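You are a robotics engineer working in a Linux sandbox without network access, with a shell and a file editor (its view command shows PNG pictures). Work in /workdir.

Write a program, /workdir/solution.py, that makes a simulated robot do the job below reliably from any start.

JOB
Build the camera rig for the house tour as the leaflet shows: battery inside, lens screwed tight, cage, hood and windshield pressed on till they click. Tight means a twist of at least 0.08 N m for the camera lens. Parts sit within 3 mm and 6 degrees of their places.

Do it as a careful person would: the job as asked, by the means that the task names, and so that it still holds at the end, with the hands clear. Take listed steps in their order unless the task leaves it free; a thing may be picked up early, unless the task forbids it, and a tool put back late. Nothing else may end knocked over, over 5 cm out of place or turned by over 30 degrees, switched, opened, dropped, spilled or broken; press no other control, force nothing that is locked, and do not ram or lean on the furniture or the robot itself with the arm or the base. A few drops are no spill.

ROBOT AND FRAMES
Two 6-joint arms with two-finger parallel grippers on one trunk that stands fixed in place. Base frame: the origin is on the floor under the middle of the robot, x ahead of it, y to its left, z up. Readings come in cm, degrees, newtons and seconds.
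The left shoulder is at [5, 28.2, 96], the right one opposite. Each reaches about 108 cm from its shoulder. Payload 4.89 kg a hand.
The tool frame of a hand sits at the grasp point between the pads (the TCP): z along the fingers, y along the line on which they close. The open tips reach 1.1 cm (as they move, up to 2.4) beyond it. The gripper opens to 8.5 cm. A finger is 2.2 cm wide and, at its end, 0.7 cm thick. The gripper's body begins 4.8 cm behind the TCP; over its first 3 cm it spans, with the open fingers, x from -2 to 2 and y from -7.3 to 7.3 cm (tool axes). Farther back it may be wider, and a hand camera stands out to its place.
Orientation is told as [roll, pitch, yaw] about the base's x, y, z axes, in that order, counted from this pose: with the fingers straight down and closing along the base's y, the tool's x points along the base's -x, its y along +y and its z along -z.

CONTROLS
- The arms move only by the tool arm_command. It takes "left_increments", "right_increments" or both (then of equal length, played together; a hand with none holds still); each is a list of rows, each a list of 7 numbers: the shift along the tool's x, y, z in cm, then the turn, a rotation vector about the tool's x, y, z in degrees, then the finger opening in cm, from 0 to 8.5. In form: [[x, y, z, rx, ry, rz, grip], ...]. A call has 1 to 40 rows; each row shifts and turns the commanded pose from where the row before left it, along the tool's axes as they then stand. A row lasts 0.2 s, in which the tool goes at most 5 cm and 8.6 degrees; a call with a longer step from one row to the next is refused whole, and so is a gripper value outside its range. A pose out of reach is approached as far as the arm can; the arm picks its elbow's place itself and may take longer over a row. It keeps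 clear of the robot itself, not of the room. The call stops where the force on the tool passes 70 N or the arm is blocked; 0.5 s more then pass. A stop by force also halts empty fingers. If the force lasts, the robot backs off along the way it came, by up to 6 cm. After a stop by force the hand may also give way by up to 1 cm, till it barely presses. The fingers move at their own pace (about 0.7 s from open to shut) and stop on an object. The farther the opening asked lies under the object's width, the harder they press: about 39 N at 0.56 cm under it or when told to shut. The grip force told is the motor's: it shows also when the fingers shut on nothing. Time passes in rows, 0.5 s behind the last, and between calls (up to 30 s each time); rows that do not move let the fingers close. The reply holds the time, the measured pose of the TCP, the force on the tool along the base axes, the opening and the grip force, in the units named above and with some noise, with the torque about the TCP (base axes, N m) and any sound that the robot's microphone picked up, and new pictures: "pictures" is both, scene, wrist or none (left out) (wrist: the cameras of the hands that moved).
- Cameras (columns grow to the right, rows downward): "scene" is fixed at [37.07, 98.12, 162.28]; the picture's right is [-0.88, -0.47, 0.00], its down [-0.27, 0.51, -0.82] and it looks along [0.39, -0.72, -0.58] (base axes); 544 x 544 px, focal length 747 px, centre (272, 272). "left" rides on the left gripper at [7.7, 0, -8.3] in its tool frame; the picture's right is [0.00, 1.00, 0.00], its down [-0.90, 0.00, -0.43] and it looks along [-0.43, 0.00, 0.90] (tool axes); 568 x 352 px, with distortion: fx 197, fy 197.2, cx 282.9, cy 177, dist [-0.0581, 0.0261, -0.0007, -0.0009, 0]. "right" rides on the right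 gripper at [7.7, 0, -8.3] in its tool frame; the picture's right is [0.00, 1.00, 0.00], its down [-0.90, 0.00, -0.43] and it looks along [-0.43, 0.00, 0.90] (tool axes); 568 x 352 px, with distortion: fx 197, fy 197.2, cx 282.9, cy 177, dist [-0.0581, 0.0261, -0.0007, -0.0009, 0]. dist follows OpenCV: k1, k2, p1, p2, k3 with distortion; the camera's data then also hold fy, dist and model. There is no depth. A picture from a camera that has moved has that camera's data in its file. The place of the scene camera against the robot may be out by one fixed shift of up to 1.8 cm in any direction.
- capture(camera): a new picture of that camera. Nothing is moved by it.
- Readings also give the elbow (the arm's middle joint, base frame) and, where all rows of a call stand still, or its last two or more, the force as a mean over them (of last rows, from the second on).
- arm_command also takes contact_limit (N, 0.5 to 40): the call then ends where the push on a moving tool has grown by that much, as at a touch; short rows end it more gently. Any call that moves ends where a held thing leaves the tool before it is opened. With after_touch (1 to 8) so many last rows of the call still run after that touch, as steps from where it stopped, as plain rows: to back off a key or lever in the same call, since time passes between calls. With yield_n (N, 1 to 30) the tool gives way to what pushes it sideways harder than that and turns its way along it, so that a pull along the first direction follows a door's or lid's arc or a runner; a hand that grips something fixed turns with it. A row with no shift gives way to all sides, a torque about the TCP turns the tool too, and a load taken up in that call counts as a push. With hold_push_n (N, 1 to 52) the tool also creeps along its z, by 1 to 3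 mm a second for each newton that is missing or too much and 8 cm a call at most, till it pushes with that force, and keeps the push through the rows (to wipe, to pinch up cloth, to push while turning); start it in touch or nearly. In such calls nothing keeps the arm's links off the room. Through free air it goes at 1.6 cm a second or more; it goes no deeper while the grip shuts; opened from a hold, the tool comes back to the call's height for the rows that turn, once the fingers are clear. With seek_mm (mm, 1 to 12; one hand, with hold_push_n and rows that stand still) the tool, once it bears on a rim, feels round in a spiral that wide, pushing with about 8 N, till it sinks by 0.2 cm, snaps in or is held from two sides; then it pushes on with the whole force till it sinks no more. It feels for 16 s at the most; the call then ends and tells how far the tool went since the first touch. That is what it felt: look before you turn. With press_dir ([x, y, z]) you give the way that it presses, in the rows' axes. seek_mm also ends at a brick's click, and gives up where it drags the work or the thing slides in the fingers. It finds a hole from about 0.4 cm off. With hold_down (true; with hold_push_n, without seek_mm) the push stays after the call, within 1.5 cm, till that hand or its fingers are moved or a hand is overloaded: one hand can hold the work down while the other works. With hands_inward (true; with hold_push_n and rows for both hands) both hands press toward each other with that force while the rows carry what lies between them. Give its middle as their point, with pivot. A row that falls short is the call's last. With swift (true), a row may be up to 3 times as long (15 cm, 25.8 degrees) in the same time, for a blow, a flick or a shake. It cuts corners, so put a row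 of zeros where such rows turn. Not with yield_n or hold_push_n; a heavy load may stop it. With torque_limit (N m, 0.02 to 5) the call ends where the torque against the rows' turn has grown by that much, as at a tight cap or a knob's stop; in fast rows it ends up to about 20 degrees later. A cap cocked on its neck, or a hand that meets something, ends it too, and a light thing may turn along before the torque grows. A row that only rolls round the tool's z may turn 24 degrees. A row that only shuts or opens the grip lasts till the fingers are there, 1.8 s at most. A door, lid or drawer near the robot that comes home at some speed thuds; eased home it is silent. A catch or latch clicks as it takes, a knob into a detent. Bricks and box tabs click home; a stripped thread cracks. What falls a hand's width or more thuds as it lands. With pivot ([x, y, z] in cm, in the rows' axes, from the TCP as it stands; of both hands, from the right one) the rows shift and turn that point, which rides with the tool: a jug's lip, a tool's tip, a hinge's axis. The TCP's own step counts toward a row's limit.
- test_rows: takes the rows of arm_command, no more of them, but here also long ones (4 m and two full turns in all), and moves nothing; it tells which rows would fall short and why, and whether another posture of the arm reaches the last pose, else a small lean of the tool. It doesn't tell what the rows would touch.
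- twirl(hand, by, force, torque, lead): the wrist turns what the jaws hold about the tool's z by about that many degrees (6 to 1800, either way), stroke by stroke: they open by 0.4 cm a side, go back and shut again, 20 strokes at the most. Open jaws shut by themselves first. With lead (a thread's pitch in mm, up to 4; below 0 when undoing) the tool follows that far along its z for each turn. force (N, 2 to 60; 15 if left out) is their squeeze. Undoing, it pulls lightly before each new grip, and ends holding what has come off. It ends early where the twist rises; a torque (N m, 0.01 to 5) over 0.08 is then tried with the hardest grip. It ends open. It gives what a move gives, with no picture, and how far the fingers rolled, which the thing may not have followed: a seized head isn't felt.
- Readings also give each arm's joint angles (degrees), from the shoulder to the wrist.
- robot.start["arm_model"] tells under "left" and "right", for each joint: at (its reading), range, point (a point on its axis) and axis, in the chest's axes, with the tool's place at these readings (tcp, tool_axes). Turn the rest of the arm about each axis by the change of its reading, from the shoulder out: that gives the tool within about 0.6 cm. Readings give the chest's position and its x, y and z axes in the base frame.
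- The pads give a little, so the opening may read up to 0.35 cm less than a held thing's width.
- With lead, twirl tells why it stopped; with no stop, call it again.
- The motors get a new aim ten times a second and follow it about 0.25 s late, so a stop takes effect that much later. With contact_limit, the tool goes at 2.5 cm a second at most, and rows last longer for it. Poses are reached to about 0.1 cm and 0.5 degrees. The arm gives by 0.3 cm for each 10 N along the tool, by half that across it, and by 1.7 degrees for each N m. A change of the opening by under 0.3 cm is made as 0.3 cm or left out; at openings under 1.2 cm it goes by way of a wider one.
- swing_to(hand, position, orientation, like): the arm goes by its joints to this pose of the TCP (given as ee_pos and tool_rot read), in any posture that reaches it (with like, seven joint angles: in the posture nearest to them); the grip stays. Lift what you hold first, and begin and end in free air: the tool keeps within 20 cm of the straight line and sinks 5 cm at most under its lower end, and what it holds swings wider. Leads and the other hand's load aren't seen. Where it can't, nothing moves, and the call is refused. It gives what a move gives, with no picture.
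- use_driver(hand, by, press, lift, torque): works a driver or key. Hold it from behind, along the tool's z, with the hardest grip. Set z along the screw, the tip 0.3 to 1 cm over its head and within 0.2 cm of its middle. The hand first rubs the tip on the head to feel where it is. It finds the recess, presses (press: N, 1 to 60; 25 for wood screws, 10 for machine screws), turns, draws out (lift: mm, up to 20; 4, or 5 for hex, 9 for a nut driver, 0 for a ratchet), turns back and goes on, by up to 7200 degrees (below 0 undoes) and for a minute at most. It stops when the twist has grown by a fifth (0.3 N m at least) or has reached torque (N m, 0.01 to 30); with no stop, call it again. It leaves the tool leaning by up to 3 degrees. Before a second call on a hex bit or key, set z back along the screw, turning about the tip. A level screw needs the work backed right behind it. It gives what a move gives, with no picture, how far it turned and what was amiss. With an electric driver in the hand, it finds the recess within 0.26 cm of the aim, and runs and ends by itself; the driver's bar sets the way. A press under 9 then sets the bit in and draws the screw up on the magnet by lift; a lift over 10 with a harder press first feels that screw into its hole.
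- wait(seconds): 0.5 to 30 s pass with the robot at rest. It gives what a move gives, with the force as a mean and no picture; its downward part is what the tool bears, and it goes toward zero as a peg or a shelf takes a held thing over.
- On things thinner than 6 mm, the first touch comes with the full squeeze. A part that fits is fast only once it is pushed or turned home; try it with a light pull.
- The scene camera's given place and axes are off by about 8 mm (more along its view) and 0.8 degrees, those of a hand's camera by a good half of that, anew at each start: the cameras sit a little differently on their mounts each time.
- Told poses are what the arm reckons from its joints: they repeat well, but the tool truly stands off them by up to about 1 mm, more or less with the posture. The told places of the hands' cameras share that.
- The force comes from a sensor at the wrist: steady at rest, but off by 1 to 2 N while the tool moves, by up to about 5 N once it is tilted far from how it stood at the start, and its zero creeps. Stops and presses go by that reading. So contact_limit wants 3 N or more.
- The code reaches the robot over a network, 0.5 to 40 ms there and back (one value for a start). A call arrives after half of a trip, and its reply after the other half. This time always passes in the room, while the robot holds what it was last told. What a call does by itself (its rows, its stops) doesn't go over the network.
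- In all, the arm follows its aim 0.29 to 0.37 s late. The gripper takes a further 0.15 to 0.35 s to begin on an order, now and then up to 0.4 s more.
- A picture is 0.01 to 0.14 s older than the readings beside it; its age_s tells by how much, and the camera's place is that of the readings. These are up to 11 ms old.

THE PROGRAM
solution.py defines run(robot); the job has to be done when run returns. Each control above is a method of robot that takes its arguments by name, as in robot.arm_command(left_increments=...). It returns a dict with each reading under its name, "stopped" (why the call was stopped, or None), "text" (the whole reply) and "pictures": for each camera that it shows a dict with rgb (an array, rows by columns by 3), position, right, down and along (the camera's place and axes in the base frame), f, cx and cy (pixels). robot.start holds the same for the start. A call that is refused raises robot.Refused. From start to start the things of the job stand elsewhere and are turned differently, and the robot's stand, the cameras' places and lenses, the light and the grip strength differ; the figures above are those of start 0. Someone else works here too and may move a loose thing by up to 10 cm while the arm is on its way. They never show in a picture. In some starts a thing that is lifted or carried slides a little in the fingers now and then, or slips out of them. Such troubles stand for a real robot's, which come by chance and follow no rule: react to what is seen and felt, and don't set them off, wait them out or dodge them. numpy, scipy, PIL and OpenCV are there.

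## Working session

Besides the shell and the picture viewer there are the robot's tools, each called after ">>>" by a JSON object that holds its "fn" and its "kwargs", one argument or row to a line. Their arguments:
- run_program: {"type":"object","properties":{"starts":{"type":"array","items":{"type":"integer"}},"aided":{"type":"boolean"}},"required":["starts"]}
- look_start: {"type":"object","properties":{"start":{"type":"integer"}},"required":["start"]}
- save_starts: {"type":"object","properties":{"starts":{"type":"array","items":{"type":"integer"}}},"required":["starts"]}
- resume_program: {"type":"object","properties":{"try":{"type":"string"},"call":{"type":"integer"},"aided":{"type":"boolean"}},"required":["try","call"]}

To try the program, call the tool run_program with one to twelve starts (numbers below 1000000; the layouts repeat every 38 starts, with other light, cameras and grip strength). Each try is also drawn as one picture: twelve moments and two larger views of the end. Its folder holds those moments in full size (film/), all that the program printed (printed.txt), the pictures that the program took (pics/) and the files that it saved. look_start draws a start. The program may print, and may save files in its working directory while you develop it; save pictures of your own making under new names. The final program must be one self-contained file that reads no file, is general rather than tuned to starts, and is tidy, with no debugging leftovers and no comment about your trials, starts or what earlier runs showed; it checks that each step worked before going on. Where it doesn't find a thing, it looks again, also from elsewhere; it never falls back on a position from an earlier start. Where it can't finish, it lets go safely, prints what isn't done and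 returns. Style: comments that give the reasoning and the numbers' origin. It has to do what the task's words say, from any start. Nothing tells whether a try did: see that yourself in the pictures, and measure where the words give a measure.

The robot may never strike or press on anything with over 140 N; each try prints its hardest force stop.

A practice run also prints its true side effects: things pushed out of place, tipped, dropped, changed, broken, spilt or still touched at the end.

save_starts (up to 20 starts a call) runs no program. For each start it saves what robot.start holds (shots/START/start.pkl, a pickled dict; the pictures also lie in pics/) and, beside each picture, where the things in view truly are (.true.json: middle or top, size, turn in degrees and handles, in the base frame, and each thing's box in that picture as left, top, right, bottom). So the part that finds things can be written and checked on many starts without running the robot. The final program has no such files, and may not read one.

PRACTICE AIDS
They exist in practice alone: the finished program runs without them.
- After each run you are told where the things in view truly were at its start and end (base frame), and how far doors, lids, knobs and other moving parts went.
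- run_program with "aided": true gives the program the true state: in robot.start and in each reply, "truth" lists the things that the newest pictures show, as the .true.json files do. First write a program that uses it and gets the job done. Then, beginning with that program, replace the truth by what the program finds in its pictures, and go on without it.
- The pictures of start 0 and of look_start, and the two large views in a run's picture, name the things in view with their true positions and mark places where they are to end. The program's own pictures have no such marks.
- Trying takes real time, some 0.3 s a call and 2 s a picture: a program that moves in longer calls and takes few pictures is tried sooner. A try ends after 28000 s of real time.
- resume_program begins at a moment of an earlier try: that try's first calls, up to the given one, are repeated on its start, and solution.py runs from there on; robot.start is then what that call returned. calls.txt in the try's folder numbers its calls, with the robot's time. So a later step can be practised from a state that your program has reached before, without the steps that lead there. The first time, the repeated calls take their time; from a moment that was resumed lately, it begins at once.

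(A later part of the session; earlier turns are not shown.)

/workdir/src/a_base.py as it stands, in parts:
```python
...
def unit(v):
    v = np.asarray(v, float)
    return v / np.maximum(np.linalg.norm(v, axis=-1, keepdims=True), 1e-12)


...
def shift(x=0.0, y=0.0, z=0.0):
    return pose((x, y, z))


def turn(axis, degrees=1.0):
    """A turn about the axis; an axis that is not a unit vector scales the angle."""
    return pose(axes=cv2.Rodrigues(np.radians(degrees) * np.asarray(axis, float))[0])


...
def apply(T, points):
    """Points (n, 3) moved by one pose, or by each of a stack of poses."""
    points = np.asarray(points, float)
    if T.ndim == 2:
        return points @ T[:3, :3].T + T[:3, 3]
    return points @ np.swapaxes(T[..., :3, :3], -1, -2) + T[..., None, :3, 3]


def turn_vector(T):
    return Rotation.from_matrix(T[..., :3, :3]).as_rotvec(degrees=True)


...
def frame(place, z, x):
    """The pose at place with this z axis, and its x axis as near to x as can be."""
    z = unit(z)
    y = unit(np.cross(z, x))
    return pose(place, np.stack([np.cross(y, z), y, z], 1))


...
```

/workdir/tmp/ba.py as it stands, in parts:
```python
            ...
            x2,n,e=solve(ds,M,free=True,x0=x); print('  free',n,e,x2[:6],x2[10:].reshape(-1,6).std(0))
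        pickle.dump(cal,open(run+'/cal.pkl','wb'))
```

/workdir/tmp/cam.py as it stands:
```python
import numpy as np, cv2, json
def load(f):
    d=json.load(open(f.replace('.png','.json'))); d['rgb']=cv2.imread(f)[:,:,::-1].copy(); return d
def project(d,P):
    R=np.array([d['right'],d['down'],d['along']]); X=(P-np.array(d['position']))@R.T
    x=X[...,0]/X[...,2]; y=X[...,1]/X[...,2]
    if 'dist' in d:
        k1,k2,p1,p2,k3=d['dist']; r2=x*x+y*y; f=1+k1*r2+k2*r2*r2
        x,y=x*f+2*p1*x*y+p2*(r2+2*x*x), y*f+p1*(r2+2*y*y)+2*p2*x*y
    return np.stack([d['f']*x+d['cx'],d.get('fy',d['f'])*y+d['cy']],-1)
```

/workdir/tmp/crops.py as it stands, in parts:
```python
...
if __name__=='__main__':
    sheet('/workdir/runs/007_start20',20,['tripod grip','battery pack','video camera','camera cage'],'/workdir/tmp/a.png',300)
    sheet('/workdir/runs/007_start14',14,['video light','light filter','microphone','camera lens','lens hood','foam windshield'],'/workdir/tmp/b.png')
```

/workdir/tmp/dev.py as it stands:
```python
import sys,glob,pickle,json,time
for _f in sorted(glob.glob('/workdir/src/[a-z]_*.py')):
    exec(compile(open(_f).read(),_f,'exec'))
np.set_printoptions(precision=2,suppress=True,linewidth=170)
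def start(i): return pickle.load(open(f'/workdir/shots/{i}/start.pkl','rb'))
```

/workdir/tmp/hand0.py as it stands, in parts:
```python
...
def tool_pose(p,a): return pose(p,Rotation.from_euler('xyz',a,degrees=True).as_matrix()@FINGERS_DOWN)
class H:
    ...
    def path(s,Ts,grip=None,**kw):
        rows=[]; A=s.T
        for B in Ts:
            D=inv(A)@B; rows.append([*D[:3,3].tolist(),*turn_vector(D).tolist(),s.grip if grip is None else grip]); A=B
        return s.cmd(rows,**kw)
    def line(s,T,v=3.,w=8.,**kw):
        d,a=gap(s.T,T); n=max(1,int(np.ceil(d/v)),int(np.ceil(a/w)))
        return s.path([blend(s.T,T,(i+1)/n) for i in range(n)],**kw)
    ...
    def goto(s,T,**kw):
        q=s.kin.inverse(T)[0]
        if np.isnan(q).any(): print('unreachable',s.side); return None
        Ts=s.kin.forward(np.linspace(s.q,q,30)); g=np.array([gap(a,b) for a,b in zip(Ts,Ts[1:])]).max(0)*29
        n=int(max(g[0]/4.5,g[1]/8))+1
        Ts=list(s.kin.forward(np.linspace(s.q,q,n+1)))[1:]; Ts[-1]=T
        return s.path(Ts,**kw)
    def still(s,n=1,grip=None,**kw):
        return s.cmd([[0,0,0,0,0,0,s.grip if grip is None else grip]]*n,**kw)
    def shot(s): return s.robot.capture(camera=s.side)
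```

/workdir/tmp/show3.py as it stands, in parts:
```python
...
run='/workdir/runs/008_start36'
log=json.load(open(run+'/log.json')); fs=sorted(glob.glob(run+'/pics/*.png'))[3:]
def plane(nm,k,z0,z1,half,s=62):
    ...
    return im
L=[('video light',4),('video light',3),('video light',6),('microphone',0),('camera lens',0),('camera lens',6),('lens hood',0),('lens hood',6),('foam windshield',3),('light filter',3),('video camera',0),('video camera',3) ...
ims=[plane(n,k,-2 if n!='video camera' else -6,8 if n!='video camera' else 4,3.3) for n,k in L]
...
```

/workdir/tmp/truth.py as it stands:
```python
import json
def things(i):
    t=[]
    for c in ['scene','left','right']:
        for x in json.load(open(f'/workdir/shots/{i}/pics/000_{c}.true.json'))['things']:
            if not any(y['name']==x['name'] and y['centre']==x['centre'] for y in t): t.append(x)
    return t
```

View /workdir/tmp/a.png

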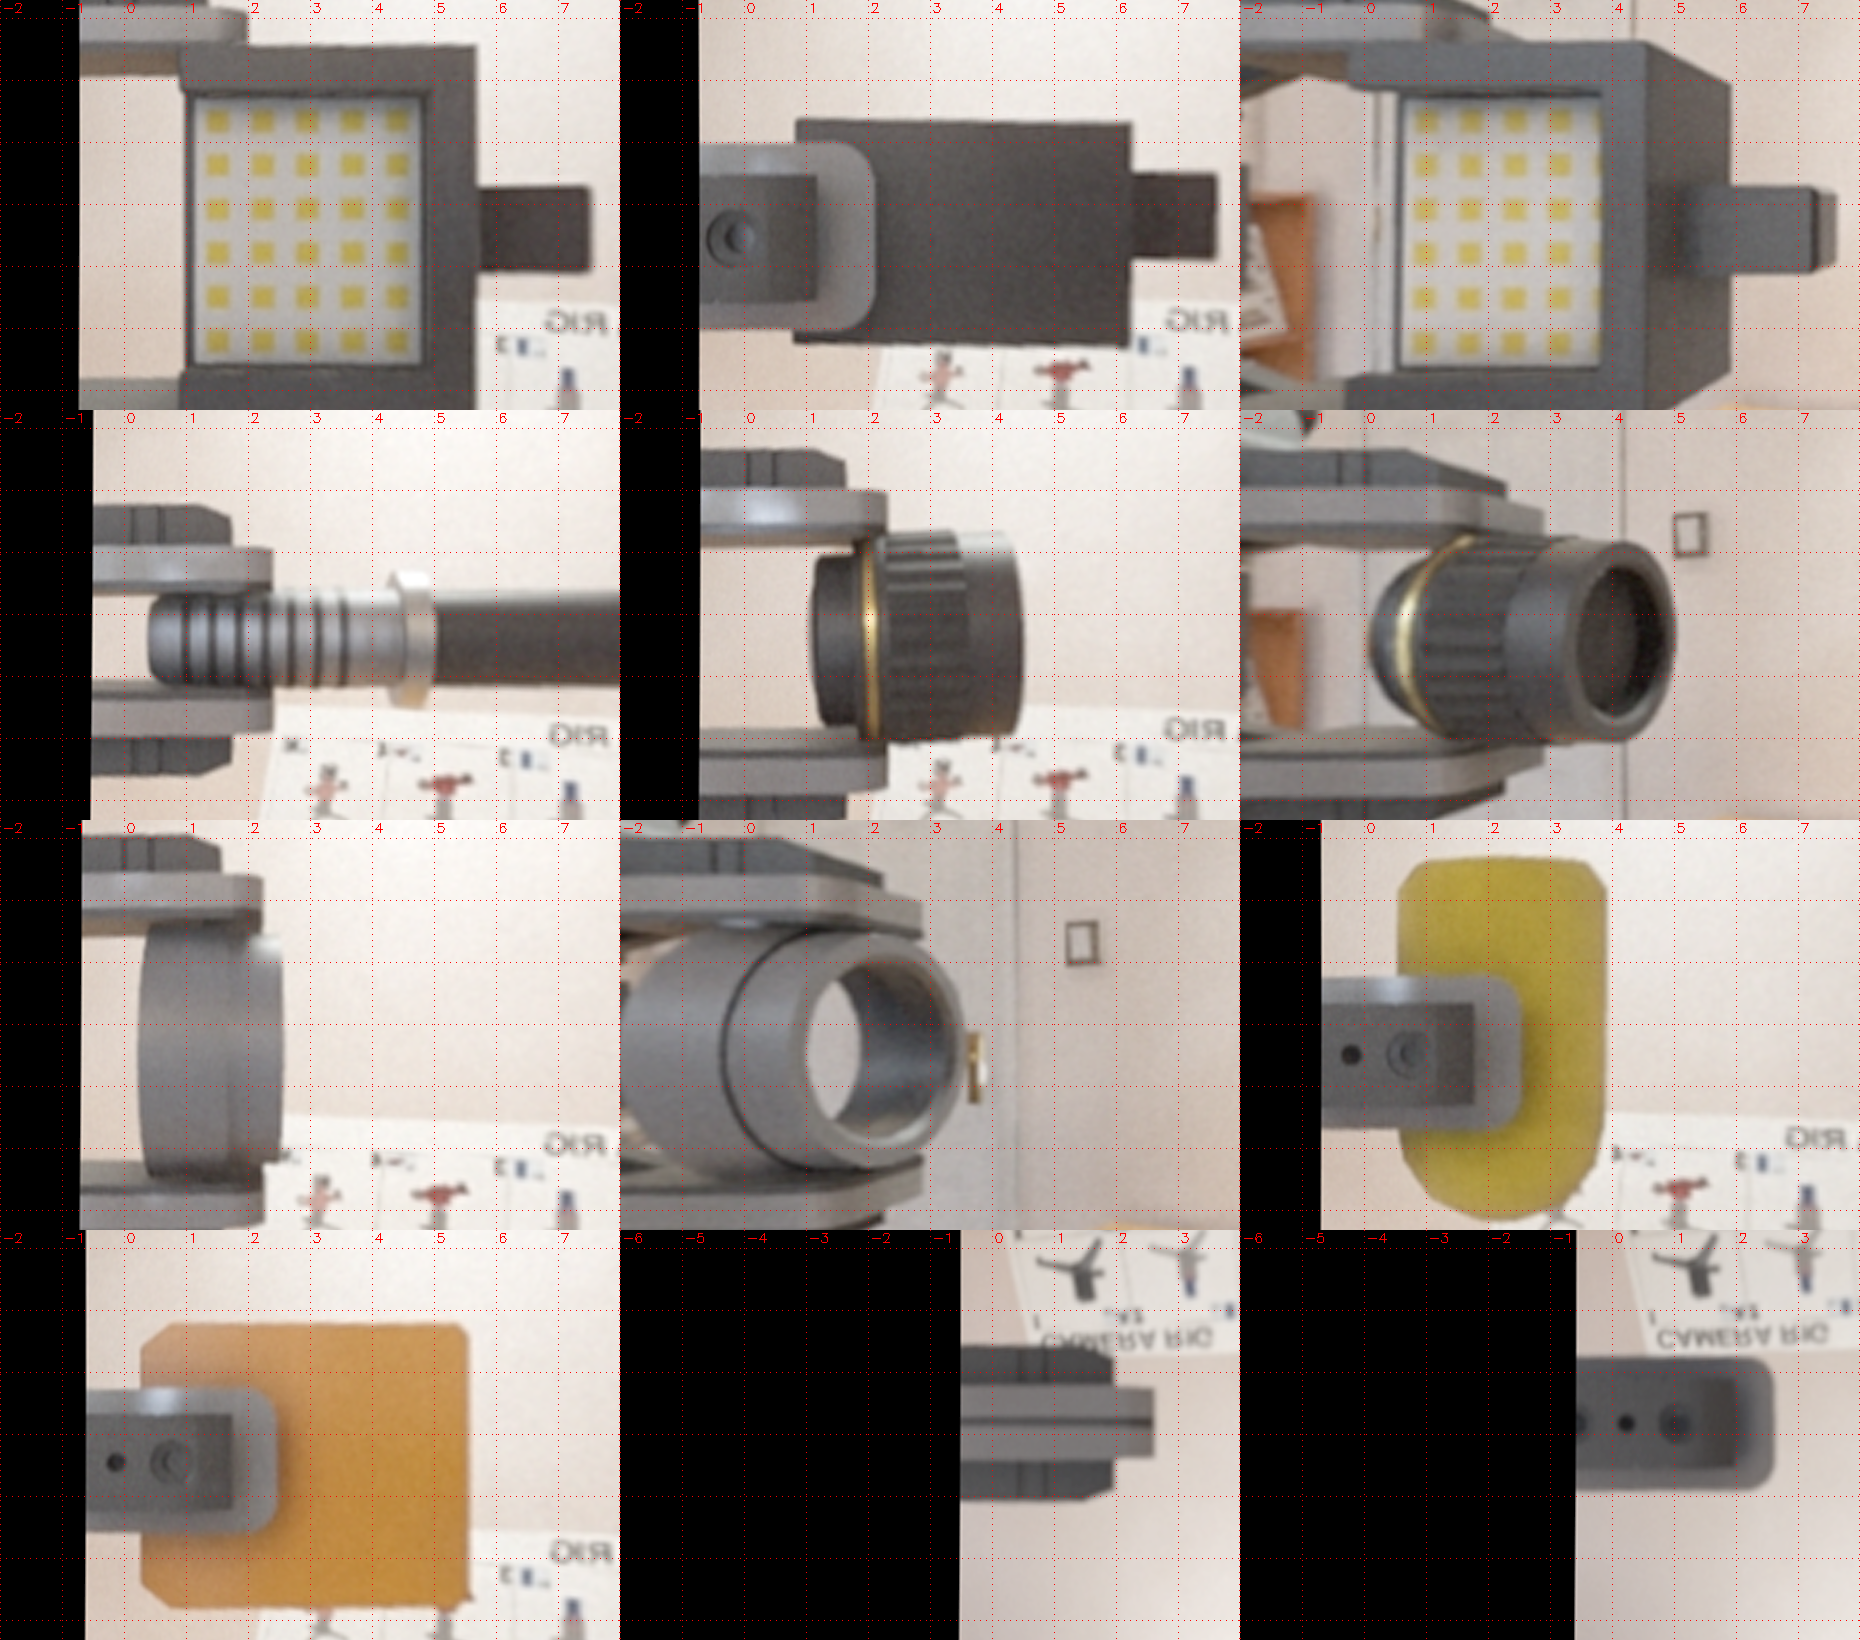

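```bash
cd /workdir; cat > src/b_shape.py <<'E'

# ----------------------------------------------------------------------------------------------
# Solids: what a thing should look like from a given eye point
# ----------------------------------------------------------------------------------------------

class Block:
    """A convex solid, given by its corners."""

    def __init__(self, corners, paint):
        self.corners, self.paint = np.array(corners, float), paint
        hull = ConvexHull(self.corners)
        self.planes = np.unique(hull.equations.round(7), axis=0)
        on = np.abs(self.corners @ self.planes[:, :3].T + self.planes[:, 3]) < 1e-5
        self.edges = [(self.corners[i], self.corners[j])
                      for i, j in itertools.combinations(hull.vertices, 2)
                      if (on[i] & on[j]).sum() >= 2]


class Turned:
    """A solid turned about an axis along z; its profile is a list of (radius, z)."""

    def __init__(self, profile, paint, centre=(0, 0)):
        self.profile, self.paint, self.centre = np.array(profile, float), paint, centre


def span(size):
    return (-size / 2, size / 2) if np.isscalar(size) else size


def box(x, y, z, paint):
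    """Each extent is a (from, to) pair, or a size about zero."""
    return Block(list(itertools.product(span(x), span(y), span(z))), paint)


def walls(outer, inner, z, paint, x=0.0):
    """The four walls of a rectangular socket; outer and inner are sizes along x and y."""
    (a, b), (c, d) = np.array(outer) / 2, np.array(inner) / 2
    return [box((x - a, x + a), (d, b), z, paint), box((x - a, x + a), (-b, -d), z, paint),
            box((x + c, x + a), (-d, d), z, paint), box((x - a, x - c), (-d, d), z, paint)]


class Shape:
    """A union of solids that can be hit by rays and tells where its edges are seen."""

    SPACING = 0.237     # between the points on an edge: 2 to 4 pixels at the usual distances

    def __init__(self, solids):
        self.blocks = [s for s in solids if isinstance(s, Block)]
        self.turned = [s for s in solids if isinstance(s, Turned)]
        most = max([len(b.planes) for b in self.blocks], default=1)
        self.planes = np.array([np.resize(b.planes, (most, 4)) for b in self.blocks])
        self.planes = self.planes.reshape(-1, most, 4)
        self.cones = np.array([[*s.centre, *a, *(b - a)] for s in self.turned
                               for a, b in zip(s.profile, s.profile[1:])]).reshape(-1, 6)
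        self.paints = np.array([b.paint for b in self.blocks]
                               + [s.paint for s in self.turned for _ in s.profile[1:]])
        points, tangents = [], []
        for a, b in (edge for block in self.blocks for edge in block.edges):
            share = self.shares(np.linalg.norm(b - a))
            points.append(a + share[:, None] * (b - a))
            tangents.append(np.tile(unit(b - a), (len(share), 1)))
        for s in self.turned:
            for radius, z in np.unique(s.profile[s.profile[:, 0] > 0], axis=0):
                a = 2 * np.pi * self.shares(2 * np.pi * radius)
                points.append(np.c_[radius * np.cos(a), radius * np.sin(a), 0 * a] + [*s.centre, z])
                tangents.append(np.c_[-np.sin(a), np.cos(a), 0 * a])
        self.points, self.tangents = np.vstack(points), np.vstack(tangents)
        self.sides = np.array([[cx, cy, r + s * dr, z + s * dz, dr, dz]
                               for cx, cy, r, z, dr, dz in self.cones if abs(dz) > 0.05
                               for s in self.shares(np.hypot(dr, dz))]).reshape(-1, 6)
        self.low, self.high = self.points.min(0), self.points.max(0)
        self.middle = (self.low + self.high) / 2
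        self.radius = np.linalg.norm(self.points - self.middle, axis=1).max() + 0.1

    def shares(self, length):
        count = int(length / self.SPACING) + 1
        return (np.arange(count) + 0.5) / count

    def cast(self, eye, rays):
        """For unit rays from the eye: distance to the first surface, its normal, its paint."""
        depth, normal = np.full(len(rays), np.inf), np.zeros((len(rays), 3))
        paint = np.full(len(rays), -1)
        toward = self.middle - eye
        near = np.flatnonzero(toward @ toward - (rays @ toward) ** 2 < self.radius ** 2)
        rays, each = rays[near], np.arange(len(near))
        if len(near) and self.blocks:
            slope = (rays @ self.planes[..., :3].reshape(-1, 3).T + 1e-12).reshape(
                len(rays), *self.planes.shape[:2])
            t = -(self.planes[..., :3] @ eye + self.planes[..., 3]) / slope
            entering = np.where(slope < 0, t, -np.inf)
            first = entering.max(2)
            first[(first > np.where(slope > 0, t, np.inf).min(2)) | (first < 0)] = np.inf
            which = first.argmin(1)
            depth[near], paint[near] = first[each, which], self.paints[which]
            normal[near] = self.planes[which, entering[each, which].argmax(1), :3]
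        if len(near) and len(self.cones):
            cx, cy, r, z, dr, dz = self.cones.T
            climb = rays[:, 2:] + 1e-9
            u, v = rays[:, :1] / climb, rays[:, 1:2] / climb
            ax, ay = eye[0] - cx + u * (z - eye[2]), eye[1] - cy + v * (z - eye[2])
            a = (u * u + v * v) * dz * dz - dr * dr + 1e-12
            b = (ax * u + ay * v) * dz - r * dr
            with np.errstate(invalid="ignore"):
                root = np.sqrt(b * b - a * (ax * ax + ay * ay - r * r))
            s = np.stack([(-b - root) / a, (-b + root) / a])
            t = (z + s * dz - eye[2]) / climb
            t = np.where((s >= 0) & (s <= 1) & (t > 0), t, np.inf).min(0)
            which = t.argmin(1)
            won = t[each, which] < depth[near]
            t, which, near = t[each, which][won], which[won], near[won]
            outward = unit(eye[:2] + t[:, None] * rays[won, :2] - self.cones[which, :2])
            n = unit(np.c_[outward * dz[which, None], -dr[which]])
            normal[near] = -n * np.sign((n * rays[won]).sum(1, keepdims=True))
            depth[near], paint[near] = t, self.paints[len(self.blocks) + which]
        paint[np.isinf(depth)] = -1
        return depth, normal, paint

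    def contours(self, eye):
        """Points and tangents where the turned solids curve out of sight."""
        cx, cy, r, z, dr, dz = self.sides.T
        ex, ey = eye[0] - cx, eye[1] - cy
        with np.errstate(invalid="ignore"):
            half = np.arccos((r + (eye[2] - z) * dr / dz) / (np.hypot(ex, ey) + 1e-9))
        a = np.arctan2(ey, ex) + np.stack([half, -half])
        points = np.stack([cx + r * np.cos(a), cy + r * np.sin(a), z + 0 * a], -1)
        tangents = unit(np.stack([dr * np.cos(a), dr * np.sin(a), dz + 0 * a], -1))
        return points.reshape(-1, 3), tangents.reshape(-1, 3)

    def outline(self, eye, step=1):
        """The edge points that the eye sees: their numbers, places, the direction across
        each edge, and the paints on its two sides (-1: whatever lies behind).

        A ray just to either side of a point tells whether something hides it, and whether it
        is an edge at all or only a seam between two solids."""
        points, tangents = (np.vstack(pair) for pair in
                            zip((self.points, self.tangents), self.contours(eye)))
        index = np.flatnonzero(~np.isnan(points[:, 0]))[::step]
        points, tangents = points[index], tangents[index]
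        distance = np.linalg.norm(points - eye, axis=1)
        across = np.cross(tangents, unit(points - eye))
        end_on = np.linalg.norm(across, axis=1) < 0.3
        across = unit(across)
        rays = unit(np.vstack([points - 0.015 * across, points + 0.015 * across]) - eye)
        depth, normal, paint = (np.reshape(v, (2, len(points), *v.shape[1:]))
                                for v in self.cast(eye, rays))
        depth = np.minimum(depth - distance, 9.0)
        real = ((paint[0] != paint[1]) | (np.abs(depth[0] - depth[1]) > 0.3)
                | ((normal[0] * normal[1]).sum(1) < 0.75))
        seen = real & ~end_on & (np.abs(depth.min(0)) < 0.3) & (depth.max(0) > -0.08)
        return index[seen], points[seen], across[seen], paint.T[seen]

E
cat > tmp/models0.py <<'E'
from dev import *
BLACK, GREY, LIGHT, METAL, RED, BLUE, GLASS, GREEN, ORANGE, YELLOW, PANEL, GOLD = range(12)
class D(dict):
    __getattr__=dict.__getitem__
P={}
P['tripod']=D(cx=3.6,cy=3.0,ix=2.6,iy=2.0,top=10.0,hub_r=2.2,hub_top=4.0,hub_bot=2.4,r0=1.5,r1=9.4,w0=2.2,w1=1.3,z0=3.9,z1=0.95,t0=1.4,t1=0.55,fr=0.6,fat=8.8,floor=5.0)
def tripod(p):
    s=walls((p.cx,p.cy),(p.ix,p.iy),(p.floor,p.top),BLACK)+[box(p.cx,p.cy,(p.hub_top,p.floor),BLACK),Turned([(0,p.hub_bot),(p.hub_r,p.hub_bot),(p.hub_r,p.hub_top),(0,p.hub_top)],BLACK)]
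    for a in (90,210,330):
        R=turn(Z,a)
        c=[(p.r0,y,z) for y in span(p.w0) for z in (p.z0-p.t0,p.z0)]+[(p.r1,y,z) for y in span(p.w1) for z in (p.z1-p.t1,p.z1)]
        s.append(Block(apply(R,c),GREY))
    return s
P['battery']=D(x=2.4,y=1.8,z=6.2)
def battery(p): return [box(p.x,p.y,(0,p.z),BLUE)]
P['cage']=D(sx=4.6,sy=4.0,ix=3.7,iy=3.1,deep=2.6,p0=3.0,p1=3.6,len=16.4,w=4.0,tx=6.4,tix=5.8,tiy=3.4,ttop=4.6,tfl=3.6,mx=-6.7,mr=1.3,mi=0.85,mtop=5.2,lx=6.7,lo=2.3,li=1.5,ltop=5.0)
def cage(p):
    s=walls((p.sx,p.sy),(p.ix,p.iy),(0,p.p0),RED)+[box(p.len,p.w,(p.p0,p.p1),RED)]+walls((p.tx,p.w),(p.tix,p.tiy),(p.p1,p.ttop),RED)
    s+=[Turned([(p.mr,p.p1),(p.mr,p.mtop),(p.mi,p.mtop),(p.mi,p.p1)],BLACK,(p.mx,0))]+walls((p.lo,p.lo),(p.li,p.li),(p.p1,p.ltop),METAL,p.lx)
    return s
P['camera']=D(x=5.6,y=5.6,z=3.0,my=0.6,rr=1.6,rz=3.05,mr=1.1,mz=3.65,gr=0.75,gz=3.7,bx=1.7,bz=1.5,br=0.4)
def camera(p):
    a=np.radians(np.arange(0,360,45)+22.5)
    return [box(p.x,p.y,(0,p.z),LIGHT),Turned([(p.rr,p.z),(p.rr,p.rz),(0,p.rz)],GREY,(0,p.my)),Turned([(p.mr,p.rz),(p.mr,p.mz),(0,p.mz)],METAL,(0,p.my)),Turned([(p.gr,p.mz),(p.gr,p.gz),(0,p.gz)],GREEN,(0,p.my)),
       Block([(p.bx+p.br*np.cos(t),y,p.bz+p.br*np.sin(t)) for t in a for y in (p.y/2-0.1,p.y/2+0.03)],RED)]
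P['lens']=D(ir=1.15,iz=0.7,r=1.6,k0=0.8,kr=1.65,k1=1.95,z1=2.3,fr=1.38,top=2.95,gr=1.15)
def lens(p):
    return [Turned([(0,p.iz),(p.ir,p.iz),(p.ir,0),(p.r,0),(p.kr,p.k0),(p.kr,p.k1),(p.r,p.z1),(p.fr,p.z1),(p.fr,p.top),(p.gr,p.top)],BLACK),Turned([(p.gr,p.top),(0,p.top+0.045)],GLASS)]
P['hood']=D(i0=1.45,r0=1.85,z1=0.7,r1=2.0,top=2.0,i1=1.65,z2=0.7)
def hood(p):
    return [Turned([(p.i0,0),(p.r0,0),(p.r0,p.z1),(p.r1,p.z1),(p.r1,p.top),(p.i1,p.top),(p.i1,p.z2),(p.i0,p.z2),(p.i0,0)],GREY)]
P['light']=D(fx=1.3,fy=1.3,fz=2.2,w=5.4,back=1.1,face=-1.0,top=6.4,front=-1.8,slot=-1.5,sw=4.8,ow=3.9,sz=2.5,lz=2.9,pw=4.0,p0=2.8,p1=6.25)
def light(p):
    s=[box(p.fx,p.fy,(0,p.fz),BLACK),box(p.w,(p.face,p.back),(p.fz,p.top),BLACK),box(p.sw,(p.front,p.face),(p.fz,p.sz),BLACK),box(p.sw,(p.front,p.slot),(p.sz,p.lz),BLACK),box(p.pw,(p.face-0.02,p.face),(p.p0,p.p1),PANEL)]
    for g in (1,-1):
        s+=[box((g*p.sw/2,g*p.w/2),(p.front,p.face),(p.fz,p.top),BLACK),box((g*p.ow/2,g*p.sw/2),(p.front,p.slot),(p.lz,p.top),BLACK)]
    return s
P['filter']=D(w=4.6,t=0.3,h=5.3,cx=0.45,cz=0.45)
def filter(p):
    return [Block([(g*x,y,z) for g in (1,-1) for y in span(p.t) for x,z in ((p.w/2,0),(p.w/2,p.h-p.cz),(p.w/2-p.cx,p.h))],ORANGE)]
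P['microphone']=D(r=0.78,c0=3.6,c1=4.1,cr=1.1,hr=0.8,h=7.8,top=8.1,tr=0.55)
def microphone(p):
    return [Turned([(0,0),(p.r,0),(p.r,p.c0)],BLACK),Turned([(0,p.c0),(p.cr,p.c0),(p.cr,p.c1),(p.hr,p.c1),(p.hr,p.h),(p.tr,p.top),(0,p.top)],METAL)]
P['windshield']=D(ir=0.85,iz=3.5,br=1.4,bz=0.4,r=1.7,z1=4.2,r2=1.42,z2=5.0,r3=0.8,z3=5.55,top=5.7)
def windshield(p):
    return [Turned([(0,p.iz),(p.ir,p.iz),(p.ir,0),(p.br,0),(p.r,p.bz),(p.r,p.z1),(p.r2,p.z2),(p.r3,p.z3),(0,p.top)],YELLOW)]
import os
if os.path.exists('/workdir/tmp/dims.json'):
    for k,v in json.load(open('/workdir/tmp/dims.json')).items():
        if k in P: P[k].update({a:b for a,b in v.items() if a in P[k]})
def shape(n,p=None): return Shape(globals()[n](p or P[n]))
TN={'tripod':'tripod grip','battery':'battery pack','cage':'camera cage','camera':'video camera','lens':'camera lens','hood':'lens hood','light':'video light','filter':'light filter','microphone':'microphone','windshield':'foam windshield'}
E
cat > src/c_view.py <<'E'

# ----------------------------------------------------------------------------------------------
# Pictures
# ----------------------------------------------------------------------------------------------

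# Where a hand's camera is meant to sit in the tool frame (x: picture's right, z: its view).
CAMERA_MOUNT = frame((7.7, 0, -8.3), (-0.4304, 0, 0.9026), Y)


class View:
    """One picture of a hand's camera."""

    def __init__(self, picture, eye=None):
        self.rgb = np.asarray(picture["rgb"])
        self.told = frame(np.array(picture["position"]), picture["along"], picture["right"])
        self.eye = eye
        self.focal = np.array([picture["f"], picture.get("fy", picture["f"])])
        self.centre = np.array([picture["cx"], picture["cy"]])
        self.dist = np.array(picture.get("dist", np.zeros(5)), float)

    @property
    def pose(self):
        return self.told @ self.eye.error

    def pixels(self, points):
        """Where points in the camera's own frame are seen (OpenCV's lens model)."""
        depth = np.maximum(points[..., 2], 0.5)
        x, y = points[..., 0] / depth, points[..., 1] / depth
        k1, k2, p1, p2, k3 = self.dist
        r2 = x * x + y * y
        scale = 1 + r2 * (k1 + r2 * (k2 + r2 * k3))
        return self.centre + self.focal * np.stack(
            [x * scale + 2 * p1 * x * y + p2 * (r2 + 2 * x * x),
             y * scale + 2 * p2 * x * y + p1 * (r2 + 2 * y * y)], -1)

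    def project(self, points):
        return self.pixels(apply(inv(self.pose), points))

    def rays(self, pixels):
        """Unit rays in the camera's own frame."""
        flat = cv2.undistortPointsIter(((pixels - self.centre) / self.focal).reshape(-1, 1, 2),
                                       np.eye(3), self.dist, None, None, (3, 20, 1e-7))[:, 0]
        return unit(np.c_[flat, np.ones(len(flat))])

    def inside(self, pixels, margin=0):
        size = np.array(self.rgb.shape[1::-1])
        return ((pixels >= margin) & (pixels <= size - 1 - margin)).all(-1)


class Eye:
    def __init__(self):
        self.error = np.eye(4)

E
cat > tmp/dimfit.py <<'E'
from models0 import *
import cam as camio
from truth import things
def samp(img,px):
    px=px.astype(np.float32); return cv2.remap(img,px[...,0],px[...,1],cv2.INTER_CUBIC,borderMode=cv2.BORDER_REPLICATE)
GAM=2.2
def prep(v): 
    if not hasattr(v,'lin'): v.lin=((v.rgb/255.)**GAM).astype(np.float32)
def measure(v,px,nrm,sig,R=None):
    R=R or 3*sig+1.5; s=np.arange(-R,R+.01,.5); tg=nrm[:,::-1]*[1,-1]
    prof=np.mean([samp(v.lin,px[:,None]+s[None,:,None]*nrm[:,None]+k*tg[:,None]) for k in (-1,0,1)],0)
    prof=np.maximum(prof,1e-4)
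    g=np.linalg.norm(ndimage.gaussian_filter1d(prof,1.2,axis=1,order=1),axis=2)*2
    lev=ndimage.gaussian_filter1d(prof.mean(2),4,axis=1)
    rel=g/(lev+0.01)**0.7
    pk=(g[:,1:-1]>g[:,:-2])&(g[:,1:-1]>=g[:,2:])
    sc=pk*np.minimum(rel[:,1:-1],0.25)*np.exp(-.5*(s[1:-1]/sig)**2)
    k=sc.argmax(1)+1; e=np.arange(len(k))
    a,b,c=g[e,k-1],g[e,k],g[e,k+1]
    off=s[k]+0.5*np.clip(0.5*(a-c)/np.minimum(a-2*b+c,-1e-9),-1,1)
    w=np.clip((rel[e,k]-0.015)/0.12,0,1)*(sc.max(1)>0)
    return off,w
def dT(x): return pose(x[:3],turn(x[3:]) [:3,:3])
def allpts(sh,eye): return np.vstack([sh.points,sh.contours(eye)[0]])
def finger_mask(px,width=8.5): return (px[:,1]>283)|((px[:,1]>212)&((px[:,0]<218)|(px[:,0]>348)))
class Inst:
    def __init__(s,name,T,obs,prior=None):  # obs: (view, carrier pose, occluder fn)
        s.name=name; s.T=T; s.obs=obs; s.T0=T.copy(); s.prior=np.array([1,1,1,10,10,10.]) if prior is None else np.array(prior)
def solve(insts,eyes,free,sigs=(3,2,1.5,1,1,.8,.8),verbose=True):
    names=sorted({i.name for i in insts})
    keys=[(n,k) for n in names for k in P[n] if k in free.get(n,()) or free.get(n)=='all']
    P0={k:P[k[0]][k[1]] for k in keys}
    N=6*len(insts)+6*len(eyes)+len(keys)
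    for sig in sigs:
        SH={n:shape(n) for n in names}; SD={}
        for n,k in keys:
            p=D(P[n]); p[k]+=1e-4; SD[n,k]=shape(n,p)
        Hs=np.zeros((N,N)); b=np.zeros(N); rep=[]
        for ii,it in enumerate(insts):
            sh=SH[it.name]; rr=[];ww=[]
            for v,A,occ in it.obs:
                prep(v); C=inv(v.pose)@A@it.T; eye=inv(C)[:3,3]
                idx,pts,ac,pa=sh.outline(eye)
                if not len(idx): continue
                pc=apply(C,pts); px=v.pixels(pc); ok=v.inside(px,5)&~occ(v,pc,px)
                if ok.sum()<5: continue
                idx,pts,ac,pc,px=idx[ok],pts[ok],ac[ok],pc[ok],px[ok]
                nrm=unit(v.pixels(pc+0.01*ac@C[:3,:3].T)-px)
                off,w=measure(v,px,nrm,sig)
                G=np.stack([((v.pixels(pc+1e-3*e)-px)*nrm).sum(1)/1e-3 for e in np.eye(3)],1); Go=G@C[:3,:3]
                Jm=np.zeros((len(px),N)); Jm[:,6*ii:6*ii+6]=np.c_[Go,np.radians(np.cross(pts,Go))]
                if v.eye in eyes:
                    o=6*len(insts)+6*eyes.index(v.eye); Jm[:,o:o+6]=-np.c_[G,np.radians(np.cross(pc,G))]
                for kk,(n,k) in enumerate(keys):
                    if n==it.name:
                        q=allpts(SD[n,k],eye)
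                        if len(q)==len(sh.points)+2*len(sh.sides):
                            d=np.nan_to_num((q[idx]-pts)/1e-4)
                            if np.abs(d).max()<30: Jm[:,N-len(keys)+kk]=(d*Go).sum(1)
                w2=w/(1+(off/(0.6*sig))**2)
                Hs+=Jm.T@(Jm*w2[:,None]); b+=Jm.T@(w2*off); rr.append(off); ww.append(w)
            pr=1/it.prior**2*1.0; E=inv(it.T0)@it.T
            Hs[range(6*ii,6*ii+6),range(6*ii,6*ii+6)]+=pr; b[6*ii:6*ii+6]-=pr*np.r_[E[:3,3],turn_vector(E)]
            if rr:
                rr=np.concatenate(rr); ww=np.concatenate(ww); rep.append('%s n%d w%.2f med%.2f'%(it.name,len(rr),ww.mean(),np.median(np.abs(rr[ww>.5]))))
        o=6*len(insts)
        for k,e in enumerate(eyes):
            r=range(o+6*k,o+6*k+6); Hs[r,r]+=4; b[r]-=4*np.r_[e.error[:3,3],turn_vector(e.error)]
        for kk,k in enumerate(keys):
            j=N-len(keys)+kk; Hs[j,j]+=50; b[j]-=10*(P[k[0]][k[1]]-P0[k])
        x=np.linalg.solve(Hs,b)
        for ii,it in enumerate(insts): it.T=it.T@dT(x[6*ii:6*ii+6])
        for k,e in enumerate(eyes): e.error=e.error@dT(x[o+6*k:o+6*k+6])
        for kk,(n,k) in enumerate(keys): P[n][k]+=float(x[N-len(keys)+kk])
    if verbose:
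        print(' | '.join(rep)); sd=np.sqrt(np.diag(np.linalg.inv(Hs)))[N-len(keys):]
        for e in eyes: print('eye',e.error[:3,3].round(3),turn_vector(e.error).round(3))
        for n in names:
            if any(k[0]==n for k in keys): print(n,' '.join('%s=%.2f%s'%(k[1],P[n][k[1]],'?' if s>.03 else '') for k,s in zip(keys,sd) if k[0]==n))
def overlay(v,sh,T,n=300,half=None,draw=True):
    C=inv(v.pose)@T; c=apply(C,sh.middle); half=half or sh.radius*1.05
    F=frame(c,c,X); u,w=np.meshgrid(np.linspace(-half,half,n),np.linspace(-half,half,n))
    m=v.pixels(apply(F,np.stack([u,w,0*u],-1))).astype(np.float32)
    im=(255*(cv2.remap(v.rgb,m[...,0],m[...,1],cv2.INTER_CUBIC)/255.)**.65).astype(np.uint8)
    if draw:
        idx,pts,ac,pa=sh.outline(inv(C)[:3,3]); q=apply(inv(F)@C,pts); D_=np.linalg.norm(c); q=q[:,:2]*(D_/(D_+q[:,2:]))
        for a in (q+half)/(2*half)*(n-1): cv2.circle(im,(int(a[0]*16),int(a[1]*16)),14,(0,255,0),-1,cv2.LINE_AA,4)
    return im
def grid(ims,cols,out='/workdir/tmp/a.png'):
    ims=list(ims); ims+=[np.zeros_like(ims[0])]*(-len(ims)%cols)
    cv2.imwrite(out,np.vstack([np.hstack(ims[i:i+cols]) for i in range(0,len(ims),cols)])[:,:,::-1])
def truth_pose(n,t):
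    sh=shape(n); T=pose(t['centre'])@turn(Z,t['yaw'])@pose(-sh.middle); return T
def table_insts(run,st):
    log=json.load(open(run+'/log.json')); fs=sorted(glob.glob(run+'/pics/*.png'))[3:]
    cal=pickle.load(open(run+'/cal.pkl','rb')); eyes={}
    for h in cal:
        eyes[h]=Eye(); x=cal[h].copy(); zt=CAMERA_MOUNT[2,:3]; x[:3]-=zt*(zt@x[:3]); eyes[h].error=dT(x)
    T={t['name']:t for t in things(st)}; out=[]
    for n,tn in TN.items():
        if T[tn]['tilt']>5: continue
        obs=[(View(camio.load(f),eyes['left' if 'left' in f else 'right']),np.eye(4),lambda v,pc,px:finger_mask(px)) for f,l in zip(fs,log) if l[0]==tn]
        if len(obs)>2: out.append(Inst(n,truth_pose(n,T[tn]),obs,[1,1,.002,.02 if n!='filter' else 5,.02,10]))
    return out,list(eyes.values())
def save(): json.dump(P,open('/workdir/tmp/dims.json','w'))
E
cat > tmp/t1.py <<'E'
from dimfit import *
I,E=table_insts('/workdir/runs/007_start20',20)
solve([i for i in I if i.name not in('tripod','cage')],E,{},sigs=(6,4,3,2,1.5,1,1))
solve(I,[],{},sigs=(4,3,2,1.5))
ims=[]
for i in I:
    if i.name in ('tripod','cage','camera'): ims+=[overlay(v,shape(i.name),i.T,450) for v,_,_ in i.obs[:4]]
grid(ims,4)
E
cd tmp; time python3 t1.py
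```

```text
battery n694 w0.97 med0.17 | camera n1793 w0.97 med0.43 | lens n1053 w0.95 med0.58 | light n1557 w0.96 med0.41 | filter n645 w0.93 med0.39 | microphone n561 w0.96 med0.37
eye [-0.21 -0.2   0.17] [ 0.23  0.08 -0.19]
eye [0.01 0.16 0.49] [0.7  0.47 0.19]
tripod n3067 w0.94 med0.51 | battery n694 w0.97 med0.18 | cage n3136 w0.97 med0.72 | camera n1793 w0.97 med0.43 | lens n1055 w0.98 med0.65 | light n1553 w0.97 med0.44 | filter n638 w0.95 med0.45 | microphone n562 w0.97 med0.37
real	0m3.487s
user	0m5.229s
sys	0m0.327s
```

View /workdir/tmp/a.png

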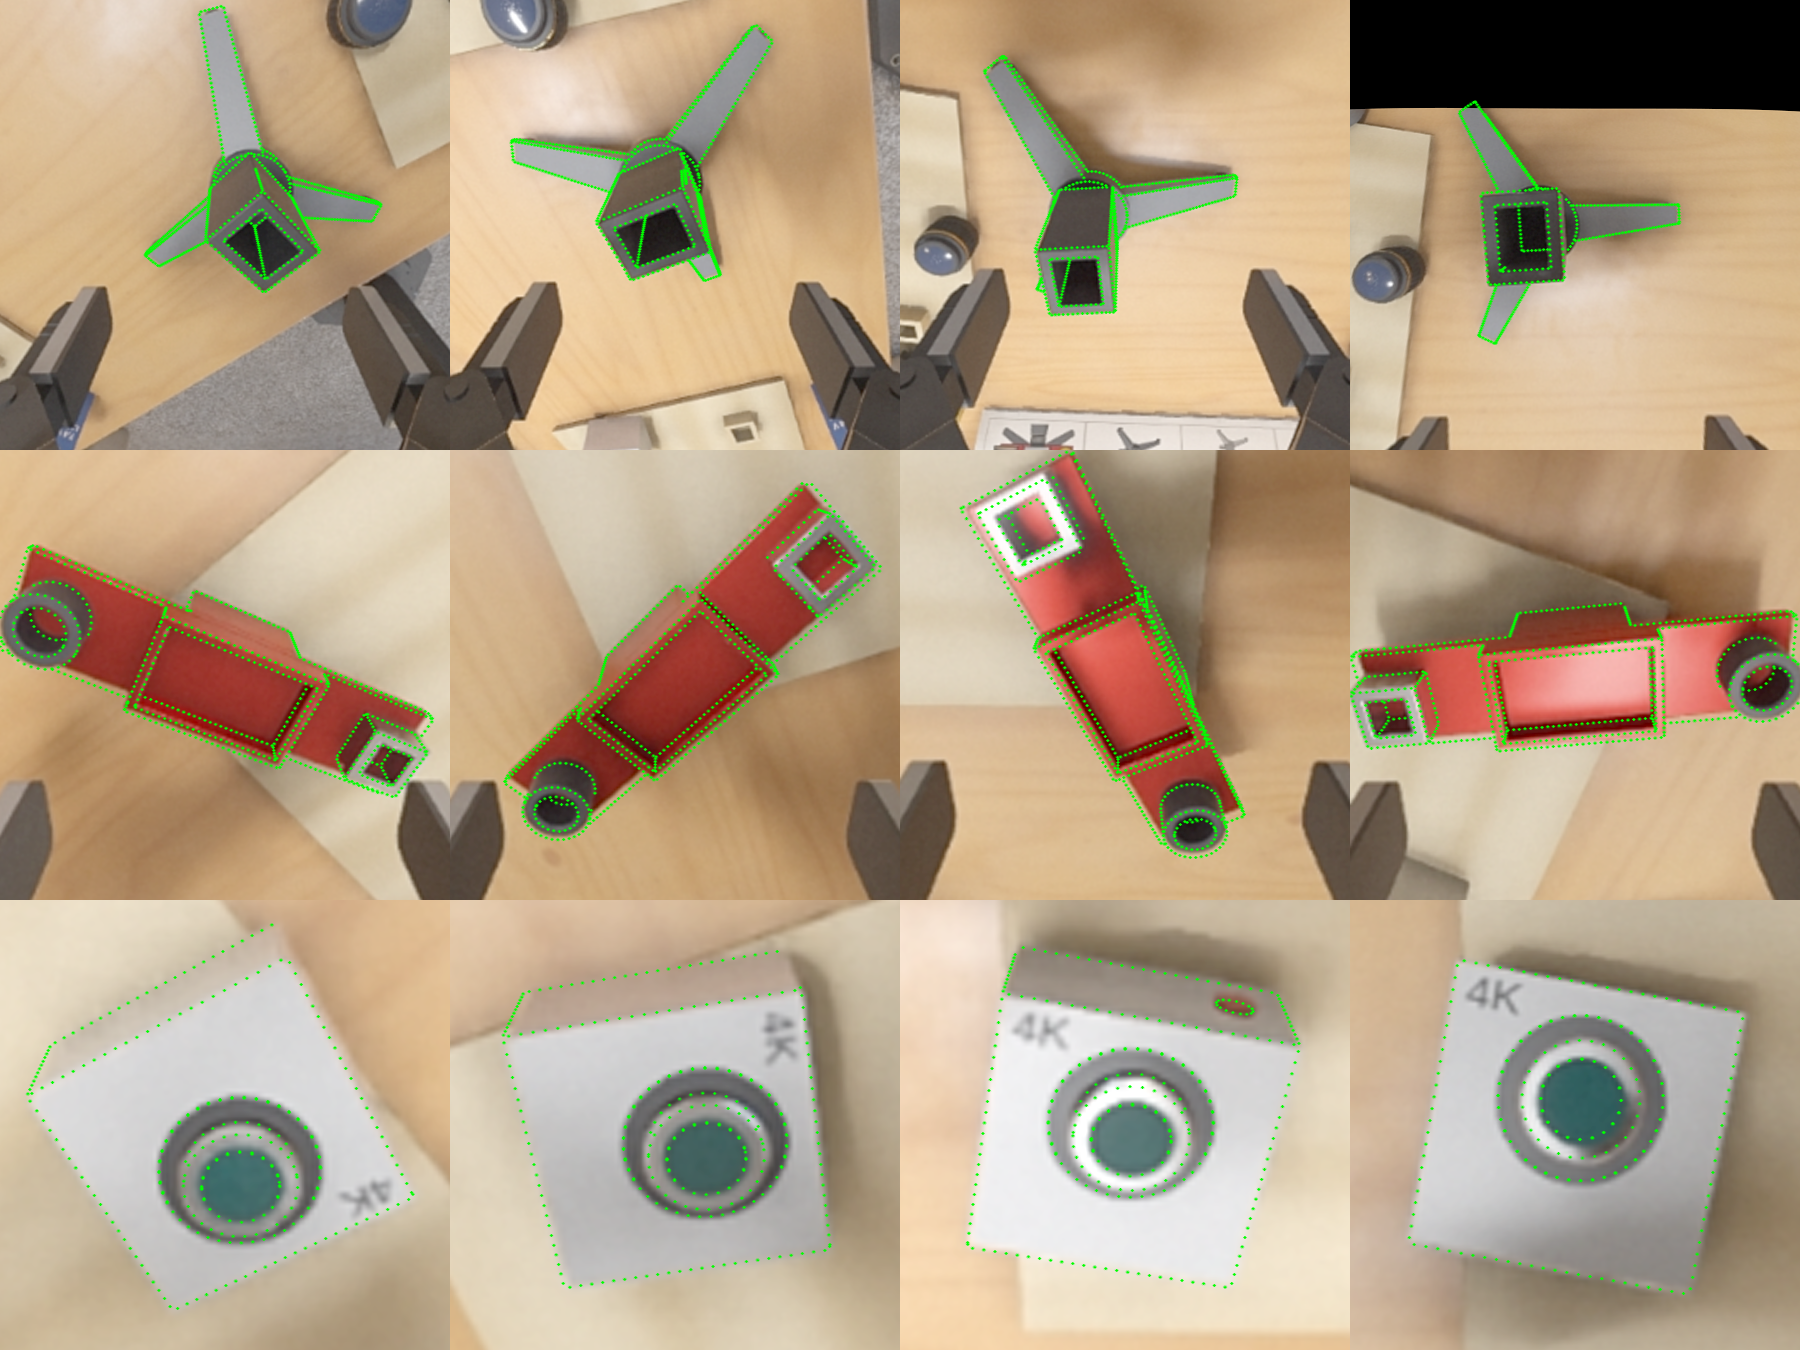

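```bash
cd /workdir; cat > solution.py <<'E'
import sys; sys.path.insert(0,'/workdir/tmp')
from hand0 import *
def run(robot):
    A={h:H(robot,h) for h in ('left','right')}
    T={t['name']:t for t in robot.start['truth']}
    log=[]
    home={h:tool_pose([58,sg*30,100],[0,0,0]) for h,sg in (('left',1),('right',-1))}
    for h in A: A[h].goto(home[h])
    def snap(n,a,b):
        b.shot(); log.append((n,b.side,a.side,a.T.tolist(),a.width,a.q.tolist()))
    def az(d): return np.array([np.cos(np.radians(d)),np.sin(np.radians(d)),0])
    # fingers
    for h in A:
        for g in (8.5,7,5.5,4,2.5,1.3,0):
            A[h].still(2,grip=g); snap('fingers',A[h],A[h])
        A[h].still(1,grip=8.5)
    # oblique table views
    for h,names in (('left',['tripod grip','battery pack','video camera','camera cage']),('right',['tripod grip','video light','light filter','microphone','camera lens','lens hood','foam windshield'])):
        a=A[h]
        for yaw,pitch in ((130,-15),(60,-30),(0,-30),(0,20),(-60,-30),(-130,-15)):
            for n in names:
                c=np.array(T[n]['centre']); R=turn(Z,yaw)@tool_pose([0,0,0],[0,pitch,0]); C=R@CAMERA_MOUNT
                d=apply(pose(axes=C[:3,:3]),unit([0,-0.1,1]))
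                for dist in np.arange(12,30,.5):
                    G=pose(c-d*dist-C[:3,3],R[:3,:3])
                    if G[2,3]>86.5: break
                if a.goto(G) is None: continue
                a.still(1); snap('T'+n,a,a)
        a.goto(home[h])
    S=np.array([60,0,108.])
    def show(n,a,b,sg,rolls,dist=12,off=2.5):
        Ta=frame(S,az(-sg*70),-Z); c=apply(Ta,[0,0,off])
        a.goto(pose(S+[0,sg*10,0],Ta[:3,:3])); a.line(Ta)
        for e,rs in rolls:
            Tb=frame(c,az(sg*e),Y*sg)@shift(-7.7,0,8.3-dist)
            if b.goto(Tb) is None: continue
            for r in rs:
                if a.goto(Ta@turn(Z,r)) is None: continue
                a.still(2); snap(n,a,b)
                if e<30 and r==rs[0]: snap(n,a,a)
        b.goto(home[b.side]); a.goto(pose(S+[0,sg*10,0],Ta[:3,:3]))
    a,b=A['left'],A['right']
    show('gripper',a,b,1,[(20,(0,90,-90,170))],dist=24,off=-8)
    a.still(1,grip=3)
    show('gripper',a,b,1,[(20,(90,))],dist=16,off=-3)
    a.goto(home['left'])
    for h,o,names in (('left','right',[('video camera',2.0,0),('camera cage',2.0,90)]),):
        a,b=A[h],A[o]; sg=1 if h=='left' else -1
        for n,depth,dy in names:
            t=T[n]; c=np.array(t['centre']); top=t['foot_top_z'][1]
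            yaw=(t['yaw']+90+dy+90)%180-90
            wid=t['size'][1 if dy else 0]
            tip=top-depth-(1.0 if n=='camera cage' else 0.4)
            G=tool_pose([c[0],c[1],tip+1.9],[0,0,yaw])
            a.goto(shift(z=8)@G,grip=min(8.5,wid+2)); a.line(G,v=2); a.still(1,grip=0); print(n,a.width,a.r[h+'_gripper_force'])
            G=a.T
            a.line(shift(z=6)@G); a.goto(home[h])
            show(n,a,b,sg,[(15,(0,90)),(62,(90,0,-45))],off=3,dist=14)
            a.goto(home[h]); a.goto(shift(z=6)@G); a.line(shift(z=0.05)@G,v=1.5); a.still(1,grip=min(8.5,wid+2)); a.line(shift(z=6)@G); a.goto(home[h])
    json.dump(log,open('log.json','w'))
E
```

```text
(no output)
```

>>> {"fn": "run_program", "kwargs": {
  "starts": [14],
  "aided": true
}}

```text
start 14: the program ran to its end; ended at 375 s after 294 calls; force stops 0; side effects: none; picture: runs/009_start14/film.png
truly, at the start (base frame, cm): tripod grip middle [75.2, 0.4, 79.0], turned 152.0 degrees; battery pack middle [97.2, 31.5, 74.9], turned 71.0 degrees; video camera middle [70.9, 35.9, 76.6], turned 172.0 degrees; video light middle [96.3, -27.3, 77.2], turned 75.0 degrees; light filter middle [73.9, -33.0, 77.4], turned -90.0 degrees; microphone middle [91.0, -25.6, 78.8], turned -54.0 degrees; camera cage middle [77.3, 20.8, 77.4], turned 156.0 degrees; camera lens middle [66.1, -16.9, 75.5], turned 29.0 degrees; lens hood middle [77.2, -20.2, 75.8], turned 116.0 degrees; foam windshield middle [84.1, -30.4, 77.6], turned -161.0 degrees; parts board middle [81.0, -25.5, 75.2], turned -90.0 degrees; parts board middle [79.0, 32.9, 75.0], turned -111.0 degrees
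truly, at the end (base frame, cm): tripod grip middle [75.2, 0.4, 79.0], turned 152.0 degrees; battery pack middle [97.2, 31.5, 74.9], turned 71.0 degrees; video camera middle [70.8, 35.9, 76.6], turned 172.0 degrees; video light middle [96.3, -27.3, 77.2], turned 75.0 degrees; light filter middle [73.9, -33.0, 77.4], turned -90.0 degrees; microphone middle [91.0, -25.6, 78.8], turned -54.0 degrees; camera cage middle [77.4, 20.8, 77.4], turned 156.0 degrees; camera lens middle [66.1, -16.9, 75.5], turned 29.0 degrees; lens hood middle [77.2, -20.2, 75.8], turned 116.0 degrees; foam windshield middle [84.1, -30.4, 77.6], turned -161.0 degrees; parts board middle [79.0, 32.9, 75.0], turned -111.0 degrees; parts board middle [81.0, -25.5, 75.2], turned -90.0 degrees
unreachable left
unreachable left
unreachable left
unreachable left
unreachable right
unreachable right
unreachable right
unreachable right
unreachable right
unreachable right
unreachable right
video camera 5.6 29.7
camera cage 4.0 29.8
```

```bash
cd /workdir/tmp; cat > t2.py <<'E'
from dimfit import *
run='/workdir/runs/009_start14'
log=json.load(open(run+'/log.json')); fs=sorted(glob.glob(run+'/pics/*.png'))[3:]
def plane(f,l,z0,z1,half,s):
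    d=camio.load(f); T=np.array(l[3]); v=T[:3,3]-d['position']; e=np.cross(T[:3,2],v); e/=np.linalg.norm(e)
    zz,ee=np.meshgrid(np.arange(z0,z1,1/s),np.arange(-half,half,1/s))
    m=camio.project(d,T[:3,3]+zz[...,None]*T[:3,2]+ee[...,None]*e).astype(np.float32)
    im=(255*(cv2.remap(d['rgb'],m[...,0],m[...,1],cv2.INTER_CUBIC)/255.)**.6).astype(np.uint8)
    for z in range(int(np.ceil(z0)),int(z1)+1,2):
        x=int((z-z0)*s); im[::6,min(x,im.shape[1]-1)]=(255,0,0); cv2.putText(im,str(z),(x+2,12),0,.4,(255,0,0))
    for y in range(-int(half),int(half)+1,2):
        x=int((y+half)*s); im[min(x,im.shape[0]-1),::6]=(255,0,0); cv2.putText(im,str(y),(2,x),0,.4,(255,0,0))
    print(e@T[:3,:3], apply(inv(T),d['position']))
    return im
G=[(f,l) for f,l in zip(fs,log) if l[0]=='gripper' and l[1]!=l[2]]
grid([plane(f,l,-30,4,12,25) for f,l in G[:3]]+[plane(*G[4],-14,3,6,50)],2)
ims=[]
for f,l in zip(fs,log):
    if l[0] in('video camera','camera cage'): ims.append((255*(camio.load(f)['rgb'][:,60:510]/255.)**.7).astype(np.uint8))
grid(ims,4,'/workdir/tmp/b.png')
E
python3 t2.py
```

```text
[-1. -0.  0.] [  0.06 -23.8   -7.93]
[0. 1. 0.] [-23.8    0.    -8.02]
[-0. -1. -0.] [23.85 -0.04 -7.95]
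[-0.  1.  0.] [-15.9   -0.07  -3.  ]
```

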